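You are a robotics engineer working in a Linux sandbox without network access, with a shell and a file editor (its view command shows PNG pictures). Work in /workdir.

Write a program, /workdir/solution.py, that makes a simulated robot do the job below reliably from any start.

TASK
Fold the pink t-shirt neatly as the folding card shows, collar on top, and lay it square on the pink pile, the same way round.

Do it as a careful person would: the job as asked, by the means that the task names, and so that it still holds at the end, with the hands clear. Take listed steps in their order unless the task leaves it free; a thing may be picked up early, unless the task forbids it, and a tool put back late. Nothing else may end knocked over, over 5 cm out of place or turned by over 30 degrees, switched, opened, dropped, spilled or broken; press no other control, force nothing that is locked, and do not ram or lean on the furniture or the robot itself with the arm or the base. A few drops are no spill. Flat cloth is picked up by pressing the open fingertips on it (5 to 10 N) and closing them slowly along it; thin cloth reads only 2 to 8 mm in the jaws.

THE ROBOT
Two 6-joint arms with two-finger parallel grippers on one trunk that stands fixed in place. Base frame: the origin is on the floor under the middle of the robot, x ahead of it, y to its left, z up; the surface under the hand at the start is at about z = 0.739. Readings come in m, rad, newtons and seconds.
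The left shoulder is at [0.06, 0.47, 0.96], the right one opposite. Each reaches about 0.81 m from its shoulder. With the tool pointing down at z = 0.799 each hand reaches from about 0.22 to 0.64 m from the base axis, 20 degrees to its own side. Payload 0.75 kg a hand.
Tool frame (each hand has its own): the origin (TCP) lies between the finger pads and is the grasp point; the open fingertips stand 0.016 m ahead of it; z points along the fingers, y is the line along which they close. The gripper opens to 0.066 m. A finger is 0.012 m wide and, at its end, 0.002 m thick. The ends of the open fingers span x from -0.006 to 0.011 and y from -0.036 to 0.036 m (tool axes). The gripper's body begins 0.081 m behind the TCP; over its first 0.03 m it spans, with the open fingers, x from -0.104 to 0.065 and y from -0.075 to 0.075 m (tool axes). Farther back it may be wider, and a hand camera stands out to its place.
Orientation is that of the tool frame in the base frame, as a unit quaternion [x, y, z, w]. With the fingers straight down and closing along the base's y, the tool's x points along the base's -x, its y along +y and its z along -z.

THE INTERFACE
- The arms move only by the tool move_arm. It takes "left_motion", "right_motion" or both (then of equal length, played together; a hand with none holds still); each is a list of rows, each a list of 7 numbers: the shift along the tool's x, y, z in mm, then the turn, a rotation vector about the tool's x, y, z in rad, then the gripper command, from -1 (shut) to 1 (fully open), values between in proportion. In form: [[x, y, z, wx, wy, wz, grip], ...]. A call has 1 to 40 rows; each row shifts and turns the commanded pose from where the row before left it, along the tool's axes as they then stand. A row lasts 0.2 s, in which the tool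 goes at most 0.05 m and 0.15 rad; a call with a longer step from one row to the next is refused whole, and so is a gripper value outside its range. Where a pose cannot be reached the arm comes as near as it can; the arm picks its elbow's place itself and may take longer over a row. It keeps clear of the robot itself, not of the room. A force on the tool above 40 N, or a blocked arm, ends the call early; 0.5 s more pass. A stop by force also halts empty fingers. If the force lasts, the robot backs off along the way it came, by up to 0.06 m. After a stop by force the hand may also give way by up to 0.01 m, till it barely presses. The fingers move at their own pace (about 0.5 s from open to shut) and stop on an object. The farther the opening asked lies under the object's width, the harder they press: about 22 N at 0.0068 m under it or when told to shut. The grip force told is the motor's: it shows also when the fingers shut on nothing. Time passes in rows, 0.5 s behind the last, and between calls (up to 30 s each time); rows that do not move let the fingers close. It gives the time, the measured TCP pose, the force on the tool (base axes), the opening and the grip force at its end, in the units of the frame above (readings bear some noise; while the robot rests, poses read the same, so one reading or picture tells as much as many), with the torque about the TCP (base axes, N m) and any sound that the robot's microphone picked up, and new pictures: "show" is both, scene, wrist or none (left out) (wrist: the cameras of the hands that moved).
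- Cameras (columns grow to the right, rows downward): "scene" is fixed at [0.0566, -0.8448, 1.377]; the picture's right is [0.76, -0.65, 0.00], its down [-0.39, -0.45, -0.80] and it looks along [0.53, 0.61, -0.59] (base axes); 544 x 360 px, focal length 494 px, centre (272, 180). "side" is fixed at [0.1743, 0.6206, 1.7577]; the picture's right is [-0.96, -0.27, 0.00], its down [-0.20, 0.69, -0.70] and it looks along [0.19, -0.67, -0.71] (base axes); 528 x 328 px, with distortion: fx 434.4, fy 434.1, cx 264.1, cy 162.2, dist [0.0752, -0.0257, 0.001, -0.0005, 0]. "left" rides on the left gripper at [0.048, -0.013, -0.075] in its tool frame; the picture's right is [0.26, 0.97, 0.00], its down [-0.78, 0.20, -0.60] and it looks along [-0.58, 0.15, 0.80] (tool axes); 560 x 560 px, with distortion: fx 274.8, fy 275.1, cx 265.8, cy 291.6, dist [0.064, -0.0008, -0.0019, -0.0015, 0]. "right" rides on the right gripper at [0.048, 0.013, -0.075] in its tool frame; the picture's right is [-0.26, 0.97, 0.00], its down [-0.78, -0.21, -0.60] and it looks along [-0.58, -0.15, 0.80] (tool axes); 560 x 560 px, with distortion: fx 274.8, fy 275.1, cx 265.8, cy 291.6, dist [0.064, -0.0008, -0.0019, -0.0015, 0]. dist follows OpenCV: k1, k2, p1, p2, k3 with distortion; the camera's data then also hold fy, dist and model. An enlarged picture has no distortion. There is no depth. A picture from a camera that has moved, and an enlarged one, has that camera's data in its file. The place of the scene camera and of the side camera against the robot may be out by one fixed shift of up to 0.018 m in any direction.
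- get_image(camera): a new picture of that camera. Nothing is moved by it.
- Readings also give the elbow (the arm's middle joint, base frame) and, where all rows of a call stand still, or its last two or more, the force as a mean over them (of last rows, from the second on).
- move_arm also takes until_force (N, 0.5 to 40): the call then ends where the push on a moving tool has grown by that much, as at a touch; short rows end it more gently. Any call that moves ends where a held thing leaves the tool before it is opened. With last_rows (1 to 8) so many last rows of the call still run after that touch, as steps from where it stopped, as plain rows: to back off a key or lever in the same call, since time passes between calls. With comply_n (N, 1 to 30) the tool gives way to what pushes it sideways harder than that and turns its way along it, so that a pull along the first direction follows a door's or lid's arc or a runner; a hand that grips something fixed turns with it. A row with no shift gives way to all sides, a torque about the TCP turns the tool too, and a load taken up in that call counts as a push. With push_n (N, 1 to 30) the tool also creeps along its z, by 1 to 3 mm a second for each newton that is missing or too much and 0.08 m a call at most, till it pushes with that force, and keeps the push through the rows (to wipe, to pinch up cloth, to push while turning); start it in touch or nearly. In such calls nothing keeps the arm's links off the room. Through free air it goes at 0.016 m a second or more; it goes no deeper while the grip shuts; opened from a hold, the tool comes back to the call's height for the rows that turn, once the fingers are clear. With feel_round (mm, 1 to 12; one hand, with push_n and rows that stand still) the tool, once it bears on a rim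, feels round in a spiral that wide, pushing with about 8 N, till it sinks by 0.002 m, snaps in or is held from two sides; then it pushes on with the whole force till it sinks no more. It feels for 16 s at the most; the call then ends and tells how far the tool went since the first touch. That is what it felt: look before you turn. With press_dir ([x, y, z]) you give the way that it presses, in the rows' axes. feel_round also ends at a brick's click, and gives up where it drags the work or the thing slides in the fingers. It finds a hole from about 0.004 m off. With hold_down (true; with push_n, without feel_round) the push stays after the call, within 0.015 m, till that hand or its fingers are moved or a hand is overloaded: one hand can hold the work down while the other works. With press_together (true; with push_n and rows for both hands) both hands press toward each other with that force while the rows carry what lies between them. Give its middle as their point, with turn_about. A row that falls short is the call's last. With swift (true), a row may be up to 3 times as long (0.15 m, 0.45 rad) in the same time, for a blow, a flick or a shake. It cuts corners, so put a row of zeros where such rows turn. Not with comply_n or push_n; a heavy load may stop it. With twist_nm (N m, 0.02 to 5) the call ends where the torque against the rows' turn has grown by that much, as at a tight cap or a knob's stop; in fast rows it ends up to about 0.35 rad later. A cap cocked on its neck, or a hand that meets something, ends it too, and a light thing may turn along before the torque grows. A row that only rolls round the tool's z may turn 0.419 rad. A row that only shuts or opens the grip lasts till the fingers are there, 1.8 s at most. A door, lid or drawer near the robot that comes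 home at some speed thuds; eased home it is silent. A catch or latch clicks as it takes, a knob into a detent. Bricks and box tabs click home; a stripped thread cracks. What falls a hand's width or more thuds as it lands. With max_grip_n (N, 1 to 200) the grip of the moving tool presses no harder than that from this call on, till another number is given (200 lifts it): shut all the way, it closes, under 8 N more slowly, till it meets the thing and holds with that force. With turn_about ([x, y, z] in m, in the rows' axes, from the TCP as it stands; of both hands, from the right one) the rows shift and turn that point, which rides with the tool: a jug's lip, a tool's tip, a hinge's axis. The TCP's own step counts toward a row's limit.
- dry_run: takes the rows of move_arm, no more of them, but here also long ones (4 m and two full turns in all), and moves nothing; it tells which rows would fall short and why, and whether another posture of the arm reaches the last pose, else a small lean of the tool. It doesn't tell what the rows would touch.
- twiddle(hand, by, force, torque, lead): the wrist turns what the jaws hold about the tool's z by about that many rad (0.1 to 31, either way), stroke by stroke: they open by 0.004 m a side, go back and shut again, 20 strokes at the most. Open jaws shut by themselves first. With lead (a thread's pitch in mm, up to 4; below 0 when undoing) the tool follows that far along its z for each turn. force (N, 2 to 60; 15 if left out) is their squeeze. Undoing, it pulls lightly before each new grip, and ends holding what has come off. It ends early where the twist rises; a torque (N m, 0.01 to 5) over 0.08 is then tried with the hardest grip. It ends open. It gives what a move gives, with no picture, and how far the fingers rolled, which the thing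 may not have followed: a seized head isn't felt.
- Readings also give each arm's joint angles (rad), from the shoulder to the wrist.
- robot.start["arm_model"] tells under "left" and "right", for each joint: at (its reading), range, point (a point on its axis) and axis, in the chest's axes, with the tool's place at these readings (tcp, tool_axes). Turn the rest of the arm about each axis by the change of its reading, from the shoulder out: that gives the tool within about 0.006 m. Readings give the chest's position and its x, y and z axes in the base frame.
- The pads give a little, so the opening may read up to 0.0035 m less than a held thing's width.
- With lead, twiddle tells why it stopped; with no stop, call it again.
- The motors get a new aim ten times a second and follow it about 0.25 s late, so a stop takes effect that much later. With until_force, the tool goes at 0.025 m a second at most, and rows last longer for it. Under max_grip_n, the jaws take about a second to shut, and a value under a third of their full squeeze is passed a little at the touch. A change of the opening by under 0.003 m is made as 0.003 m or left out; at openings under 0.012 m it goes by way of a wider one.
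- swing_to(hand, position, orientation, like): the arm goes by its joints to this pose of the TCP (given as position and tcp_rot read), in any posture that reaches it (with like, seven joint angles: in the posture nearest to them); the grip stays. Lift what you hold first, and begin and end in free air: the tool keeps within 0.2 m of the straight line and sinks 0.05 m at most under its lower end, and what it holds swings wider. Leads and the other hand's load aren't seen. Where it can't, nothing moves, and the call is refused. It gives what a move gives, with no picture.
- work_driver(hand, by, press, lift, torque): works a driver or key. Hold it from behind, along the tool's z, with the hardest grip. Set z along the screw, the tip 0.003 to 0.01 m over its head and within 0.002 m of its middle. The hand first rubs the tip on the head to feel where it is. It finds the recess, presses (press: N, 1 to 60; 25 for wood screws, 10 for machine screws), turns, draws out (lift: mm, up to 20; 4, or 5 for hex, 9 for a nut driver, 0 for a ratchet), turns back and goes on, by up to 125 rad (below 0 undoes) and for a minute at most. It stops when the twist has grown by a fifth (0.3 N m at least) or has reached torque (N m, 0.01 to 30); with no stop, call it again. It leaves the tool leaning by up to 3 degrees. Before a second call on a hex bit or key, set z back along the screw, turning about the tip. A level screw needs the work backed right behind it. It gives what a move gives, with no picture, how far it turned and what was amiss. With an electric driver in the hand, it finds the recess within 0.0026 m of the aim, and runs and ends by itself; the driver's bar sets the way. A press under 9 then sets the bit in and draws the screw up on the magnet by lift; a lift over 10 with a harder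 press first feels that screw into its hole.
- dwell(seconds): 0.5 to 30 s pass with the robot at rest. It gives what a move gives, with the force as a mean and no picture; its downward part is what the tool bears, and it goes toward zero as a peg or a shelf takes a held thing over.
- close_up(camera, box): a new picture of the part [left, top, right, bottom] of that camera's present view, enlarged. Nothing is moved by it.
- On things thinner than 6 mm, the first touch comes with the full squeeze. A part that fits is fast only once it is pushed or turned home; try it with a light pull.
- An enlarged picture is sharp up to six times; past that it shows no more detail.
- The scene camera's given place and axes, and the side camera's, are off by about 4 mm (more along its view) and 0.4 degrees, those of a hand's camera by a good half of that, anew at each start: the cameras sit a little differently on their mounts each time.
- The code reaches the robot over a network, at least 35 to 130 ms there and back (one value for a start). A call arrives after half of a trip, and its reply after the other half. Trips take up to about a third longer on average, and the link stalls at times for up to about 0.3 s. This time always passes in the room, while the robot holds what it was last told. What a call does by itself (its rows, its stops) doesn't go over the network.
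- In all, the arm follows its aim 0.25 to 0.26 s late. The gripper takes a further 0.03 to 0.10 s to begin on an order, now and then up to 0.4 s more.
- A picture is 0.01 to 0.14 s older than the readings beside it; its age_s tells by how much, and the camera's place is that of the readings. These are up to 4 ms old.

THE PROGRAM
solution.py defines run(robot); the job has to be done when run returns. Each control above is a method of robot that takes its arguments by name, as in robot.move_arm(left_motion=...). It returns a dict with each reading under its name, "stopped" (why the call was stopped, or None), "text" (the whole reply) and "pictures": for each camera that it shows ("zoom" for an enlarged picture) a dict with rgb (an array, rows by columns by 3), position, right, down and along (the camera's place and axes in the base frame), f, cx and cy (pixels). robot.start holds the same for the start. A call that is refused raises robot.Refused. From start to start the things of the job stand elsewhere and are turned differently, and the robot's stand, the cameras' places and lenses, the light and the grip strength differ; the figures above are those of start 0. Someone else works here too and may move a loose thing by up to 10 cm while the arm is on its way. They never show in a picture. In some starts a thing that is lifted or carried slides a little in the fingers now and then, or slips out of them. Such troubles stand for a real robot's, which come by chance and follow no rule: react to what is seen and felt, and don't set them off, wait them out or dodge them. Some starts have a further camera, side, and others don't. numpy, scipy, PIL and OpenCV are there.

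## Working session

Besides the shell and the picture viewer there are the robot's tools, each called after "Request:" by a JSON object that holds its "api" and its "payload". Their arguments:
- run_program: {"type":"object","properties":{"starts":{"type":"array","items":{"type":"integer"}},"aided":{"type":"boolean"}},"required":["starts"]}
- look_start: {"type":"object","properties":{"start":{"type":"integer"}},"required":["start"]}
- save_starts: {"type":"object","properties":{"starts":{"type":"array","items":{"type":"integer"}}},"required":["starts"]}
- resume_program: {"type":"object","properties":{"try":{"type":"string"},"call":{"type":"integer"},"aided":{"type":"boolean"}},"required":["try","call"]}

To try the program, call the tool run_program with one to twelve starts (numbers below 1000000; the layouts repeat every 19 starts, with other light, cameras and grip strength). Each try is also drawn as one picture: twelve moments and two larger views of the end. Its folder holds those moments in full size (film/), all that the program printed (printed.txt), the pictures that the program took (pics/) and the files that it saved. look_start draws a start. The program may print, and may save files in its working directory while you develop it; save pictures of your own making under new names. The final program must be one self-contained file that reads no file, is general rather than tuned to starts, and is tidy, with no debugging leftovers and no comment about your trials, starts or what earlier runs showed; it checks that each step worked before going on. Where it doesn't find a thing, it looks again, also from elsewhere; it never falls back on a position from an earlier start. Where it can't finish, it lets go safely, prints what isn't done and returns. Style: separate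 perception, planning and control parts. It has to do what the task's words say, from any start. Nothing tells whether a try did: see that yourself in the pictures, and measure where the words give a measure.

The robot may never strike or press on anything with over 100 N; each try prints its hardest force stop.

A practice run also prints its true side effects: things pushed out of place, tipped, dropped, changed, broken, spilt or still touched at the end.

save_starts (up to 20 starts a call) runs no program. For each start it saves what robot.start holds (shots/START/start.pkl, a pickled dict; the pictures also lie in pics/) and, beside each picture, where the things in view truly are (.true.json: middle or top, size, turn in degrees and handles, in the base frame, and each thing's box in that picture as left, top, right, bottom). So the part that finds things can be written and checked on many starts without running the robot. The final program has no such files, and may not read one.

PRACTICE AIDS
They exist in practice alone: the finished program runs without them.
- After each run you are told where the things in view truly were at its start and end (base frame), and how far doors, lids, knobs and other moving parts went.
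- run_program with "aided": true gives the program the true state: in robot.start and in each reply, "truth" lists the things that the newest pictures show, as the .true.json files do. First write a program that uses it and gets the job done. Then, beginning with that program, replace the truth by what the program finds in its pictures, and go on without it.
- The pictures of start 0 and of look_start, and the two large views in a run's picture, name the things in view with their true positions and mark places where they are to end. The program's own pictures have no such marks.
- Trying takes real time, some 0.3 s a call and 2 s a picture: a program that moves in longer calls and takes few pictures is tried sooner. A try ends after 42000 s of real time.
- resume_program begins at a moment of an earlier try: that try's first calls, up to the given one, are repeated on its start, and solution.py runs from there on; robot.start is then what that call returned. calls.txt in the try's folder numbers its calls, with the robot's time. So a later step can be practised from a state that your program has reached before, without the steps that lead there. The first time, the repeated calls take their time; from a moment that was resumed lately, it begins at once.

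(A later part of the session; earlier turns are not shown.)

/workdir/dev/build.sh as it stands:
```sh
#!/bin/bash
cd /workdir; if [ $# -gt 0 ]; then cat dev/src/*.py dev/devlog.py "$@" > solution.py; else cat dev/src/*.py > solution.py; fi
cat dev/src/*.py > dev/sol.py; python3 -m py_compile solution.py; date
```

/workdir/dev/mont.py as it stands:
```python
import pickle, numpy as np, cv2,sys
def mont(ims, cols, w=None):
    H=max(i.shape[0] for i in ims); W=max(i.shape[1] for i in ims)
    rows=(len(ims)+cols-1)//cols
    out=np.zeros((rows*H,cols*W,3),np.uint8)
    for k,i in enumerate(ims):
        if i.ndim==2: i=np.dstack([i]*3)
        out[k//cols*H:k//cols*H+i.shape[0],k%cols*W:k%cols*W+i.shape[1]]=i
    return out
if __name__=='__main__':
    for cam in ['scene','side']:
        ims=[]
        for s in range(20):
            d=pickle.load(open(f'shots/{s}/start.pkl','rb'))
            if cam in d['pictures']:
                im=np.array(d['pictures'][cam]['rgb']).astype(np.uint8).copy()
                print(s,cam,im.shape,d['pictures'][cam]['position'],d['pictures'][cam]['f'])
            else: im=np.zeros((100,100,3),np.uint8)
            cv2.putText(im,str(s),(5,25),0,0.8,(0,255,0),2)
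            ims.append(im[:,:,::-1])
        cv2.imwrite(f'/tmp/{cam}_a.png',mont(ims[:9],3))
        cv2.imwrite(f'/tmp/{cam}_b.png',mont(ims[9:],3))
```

View /tmp/m.png

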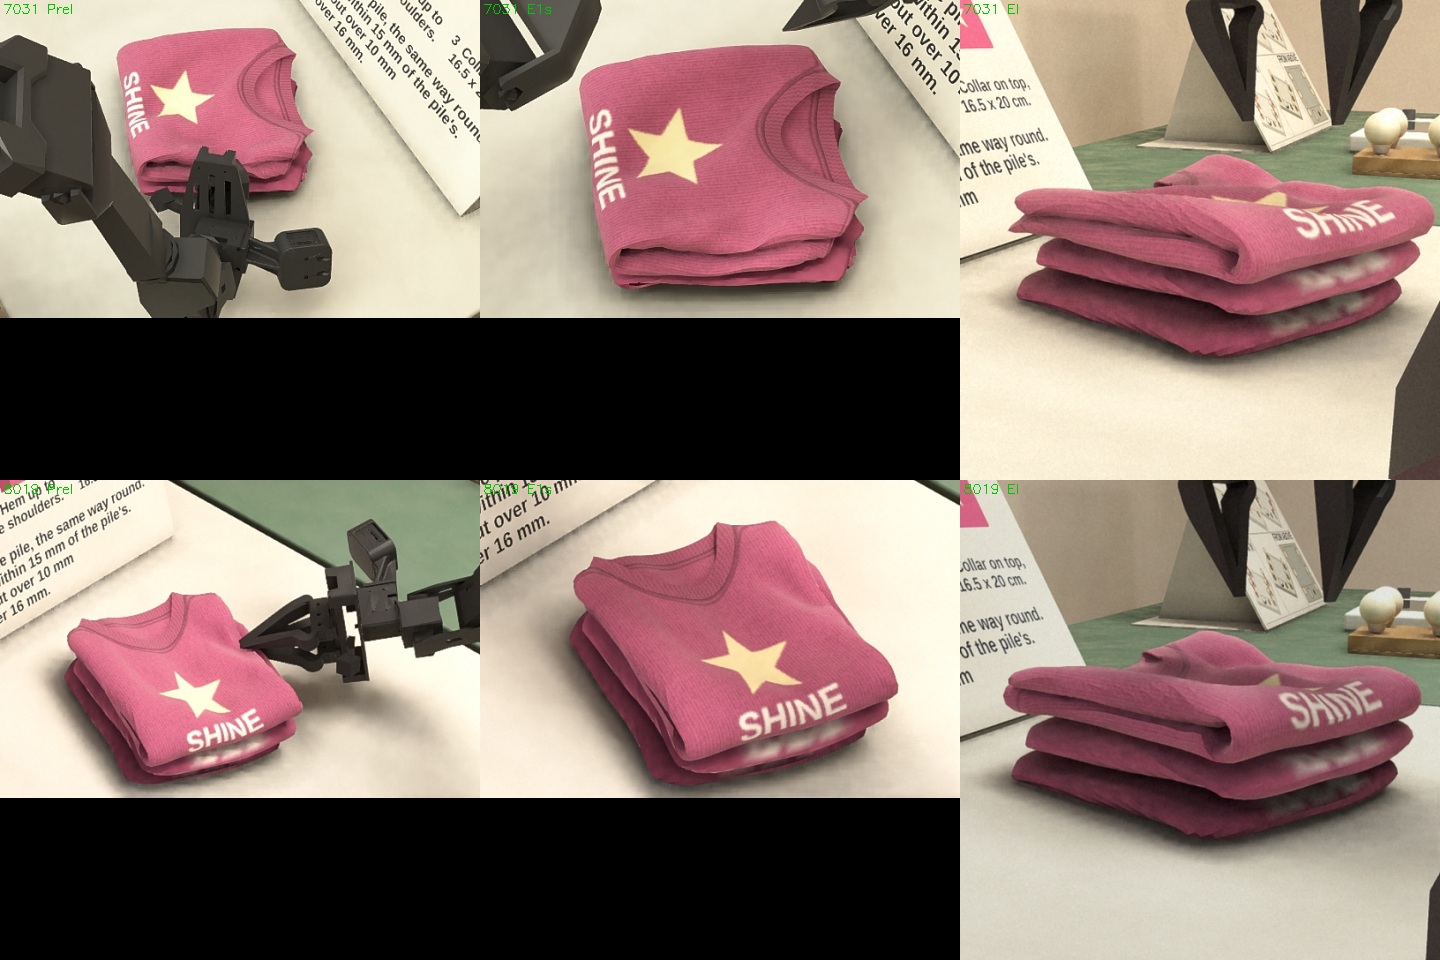

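```bash
cd /workdir && dev/build.sh && cmp solution.py dev/solution_041.py && cmp solution.py runs/042_start8019/solution.py && echo identical && grep -c "truth\|pickle\|imwrite\|open(" solution.py
```

```text
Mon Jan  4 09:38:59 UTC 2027
identical
0
```

Request:
{"api": "run_program", "payload": {"starts": [9007,9009,9017,9019,9020,9024], "aided": false}}

```text
start 9007: the program ran to its end; ended at 207 s after 142 calls; force stops 0; side effects: none; picture: runs/044_start9007/film.png
truly, at the start (base frame, m): pink t-shirt middle [0.425, 0.074, 0.739], its own corners (two of the hem, then the upper outer ends) [[0.234, -0.094, 0.738], [0.208, 0.206, 0.739], [0.506, 0.312, 0.74], [0.546, -0.147, 0.74]], the middle of its top edge [0.605, 0.09, 0.738], 100% lying open; folded pink t-shirt middle [0.5, -0.379, 0.767], turned -109.0 degrees; folded pink t-shirt middle [0.502, -0.377, 0.747], turned -112.0 degrees
truly, at the end (base frame, m): pink t-shirt middle [0.491, -0.378, 0.789], its own corners (two of the hem, then the upper outer ends) [[0.596, -0.369, 0.787], [0.565, -0.451, 0.784], [0.539, -0.345, 0.788], [0.492, -0.418, 0.791]], the middle of its top edge [0.582, -0.405, 0.791], 27% lying open; folded pink t-shirt middle [0.5, -0.38, 0.767], turned -109.0 degrees; folded pink t-shirt middle [0.502, -0.378, 0.747], turned -112.0 degrees
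Done: the shirt is folded and lies square on the pile.

start 9009: the program ran to its end; ended at 225 s after 158 calls; force stops 0; side effects: none; picture: runs/044_start9009/film.png
truly, at the start (base frame, m): pink t-shirt middle [0.426, -0.112, 0.752], its own corners (two of the hem, then the upper outer ends) [[0.205, -0.238, 0.751], [0.239, 0.061, 0.752], [0.552, 0.105, 0.752], [0.5, -0.352, 0.752]], the middle of its top edge [0.605, -0.132, 0.751], 100% lying open; folded pink t-shirt middle [0.379, -0.537, 0.78], turned -83.0 degrees; folded pink t-shirt middle [0.385, -0.53, 0.759], turned -86.0 degrees
truly, at the end (base frame, m): pink t-shirt middle [0.371, -0.535, 0.802], its own corners (two of the hem, then the upper outer ends) [[0.464, -0.481, 0.798], [0.467, -0.561, 0.797], [0.391, -0.481, 0.8], [0.378, -0.563, 0.807]], the middle of its top edge [0.467, -0.519, 0.8], 27% lying open; folded pink t-shirt middle [0.379, -0.537, 0.78], turned -83.0 degrees; folded pink t-shirt middle [0.385, -0.53, 0.759], turned -86.0 degrees
Done: the shirt is folded and lies square on the pile.

start 9017: the program ran to its end; ended at 195 s after 138 calls; force stops 0; side effects: none; picture: runs/044_start9017/film.png
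truly, at the start (base frame, m): pink t-shirt middle [0.418, 0.121, 0.737], its own corners (two of the hem, then the upper outer ends) [[0.237, -0.058, 0.737], [0.194, 0.24, 0.737], [0.485, 0.363, 0.738], [0.551, -0.093, 0.738]], the middle of its top edge [0.597, 0.146, 0.737], 100% lying open; folded pink t-shirt middle [0.374, -0.339, 0.766], turned -59.0 degrees; folded pink t-shirt middle [0.374, -0.332, 0.745], turned -61.0 degrees
truly, at the end (base frame, m): pink t-shirt middle [0.366, -0.35, 0.788], its own corners (two of the hem, then the upper outer ends) [[0.433, -0.262, 0.791], [0.464, -0.341, 0.785], [0.374, -0.294, 0.786], [0.384, -0.381, 0.788]], the middle of its top edge [0.448, -0.299, 0.785], 27% lying open; folded pink t-shirt middle [0.374, -0.339, 0.766], turned -59.0 degrees; folded pink t-shirt middle [0.374, -0.332, 0.745], turned -61.0 degrees; folding card middle [0.649, -0.389, 0.868], turned -86.0 degrees
Done: the shirt is folded and lies square on the pile.

start 9019: the program ran to its end; ended at 219 s after 158 calls; force stops 0; side effects: none; picture: runs/044_start9019/film.png
truly, at the start (base frame, m): pink t-shirt middle [0.405, -0.122, 0.74], its own corners (two of the hem, then the upper outer ends) [[0.182, -0.243, 0.739], [0.223, 0.055, 0.74], [0.537, 0.092, 0.74], [0.474, -0.364, 0.74]], the middle of its top edge [0.584, -0.147, 0.739], 100% lying open; folded pink t-shirt middle [0.34, -0.482, 0.768], turned -109.0 degrees; folded pink t-shirt middle [0.344, -0.479, 0.747], turned -112.0 degrees
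truly, at the end (base frame, m): pink t-shirt middle [0.329, -0.485, 0.791], its own corners (two of the hem, then the upper outer ends) [[0.438, -0.486, 0.786], [0.4, -0.55, 0.784], [0.371, -0.452, 0.79], [0.327, -0.539, 0.793]], the middle of its top edge [0.419, -0.513, 0.79], 27% lying open; folded pink t-shirt middle [0.34, -0.482, 0.768], turned -109.0 degrees; folded pink t-shirt middle [0.344, -0.479, 0.747], turned -112.0 degrees
Done: the shirt is folded and lies square on the pile.

start 9020: the program ran to its end; ended at 219 s after 156 calls; force stops 0; side effects: none; picture: runs/044_start9020/film.png
truly, at the start (base frame, m): pink t-shirt middle [0.431, -0.045, 0.733], its own corners (two of the hem, then the upper outer ends) [[0.232, -0.204, 0.732], [0.22, 0.097, 0.733], [0.522, 0.189, 0.734], [0.541, -0.271, 0.734]], the middle of its top edge [0.611, -0.038, 0.732], 100% lying open; folded pink t-shirt middle [0.388, -0.437, 0.761], turned -74.0 degrees; folded pink t-shirt middle [0.391, -0.427, 0.741], turned -76.0 degrees
truly, at the end (base frame, m): pink t-shirt middle [0.378, -0.441, 0.783], its own corners (two of the hem, then the upper outer ends) [[0.466, -0.376, 0.778], [0.482, -0.45, 0.782], [0.386, -0.383, 0.781], [0.405, -0.493, 0.785]], the middle of its top edge [0.468, -0.411, 0.779], 27% lying open; folded pink t-shirt middle [0.388, -0.437, 0.761], turned -74.0 degrees; folded pink t-shirt middle [0.391, -0.427, 0.741], turned -76.0 degrees; folding card middle [0.66, -0.445, 0.863], turned -95.0 degrees
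Done: the shirt is folded and lies square on the pile.

start 9024: the program ran to its end; ended at 214 s after 149 calls; force stops 0; side effects: none; picture: runs/044_start9024/film.png
truly, at the start (base frame, m): pink t-shirt middle [0.42, -0.037, 0.746], its own corners (two of the hem, then the upper outer ends) [[0.243, -0.22, 0.746], [0.193, 0.077, 0.746], [0.481, 0.207, 0.747], [0.558, -0.247, 0.747]], the middle of its top edge [0.597, -0.007, 0.746], 100% lying open; folded pink t-shirt middle [0.416, -0.388, 0.774], turned -61.0 degrees; folded pink t-shirt middle [0.417, -0.379, 0.754], turned -63.0 degrees
truly, at the end (base frame, m): pink t-shirt middle [0.412, -0.393, 0.796], its own corners (two of the hem, then the upper outer ends) [[0.474, -0.309, 0.79], [0.51, -0.384, 0.802], [0.414, -0.331, 0.795], [0.44, -0.425, 0.797]], the middle of its top edge [0.497, -0.341, 0.791], 28% lying open; folded pink t-shirt middle [0.418, -0.389, 0.774], turned -61.0 degrees; folded pink t-shirt middle [0.418, -0.38, 0.754], turned -63.0 degrees
Done: the shirt is folded and lies square on the pile.
```

```bash
cd /workdir && python3 dev/final.py 044 && cmp solution.py runs/044_start9007/solution.py && echo identical
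```

```text
start9007 edges(near,far,right,left) [-1.  4. -5.  2.] size [197. 182.] pile [191. 175.] out 10 star [-0.  6.] 2 deg
start9009 edges(near,far,right,left) [-3.  6.  0.  4.] size [200. 176.] pile [190. 173.] out 15 star [1. 6.] 3 deg
start9017 edges(near,far,right,left) [ -8.   4. -12.  -7.] size [200. 178.] pile [188. 173.] out 15 star [-4.  4.] -0 deg
start9019 edges(near,far,right,left) [-2.  1. -6. -4.] size [190. 176.] pile [188. 173.] out 11 star [-4.  6.] 3 deg
start9020 edges(near,far,right,left) [-5.  1. -3. -5.] size [195. 172.] pile [190. 174.] out 11 star [-5.  4.] 2 deg
start9024 edges(near,far,right,left) [-4. 11. -8. -4.] size [202. 177.] pile [188. 173.] out 13 star [5. 5.] 2 deg
identical
```

View /tmp/m.png

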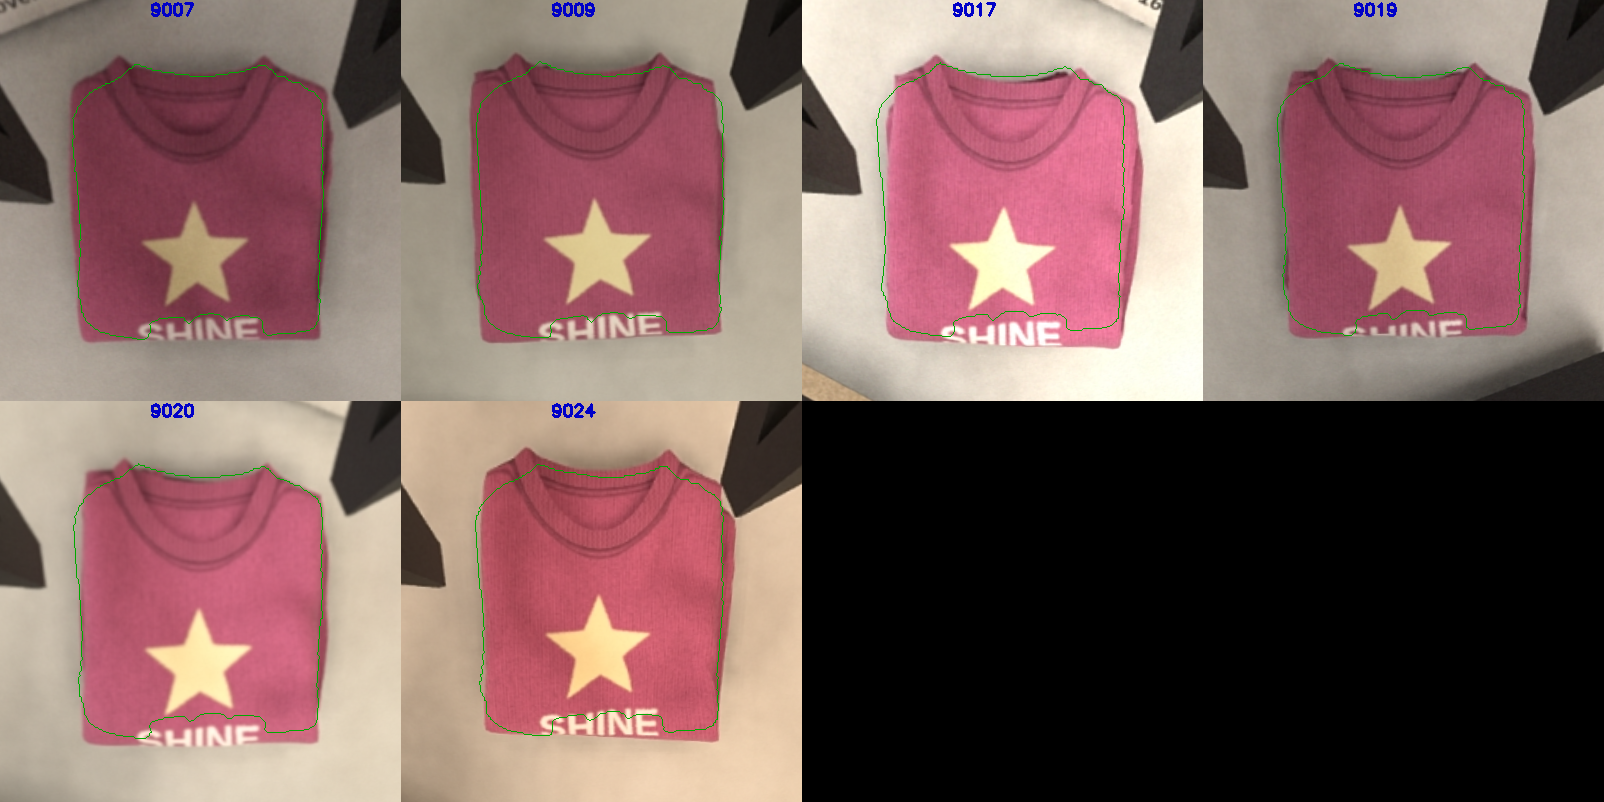

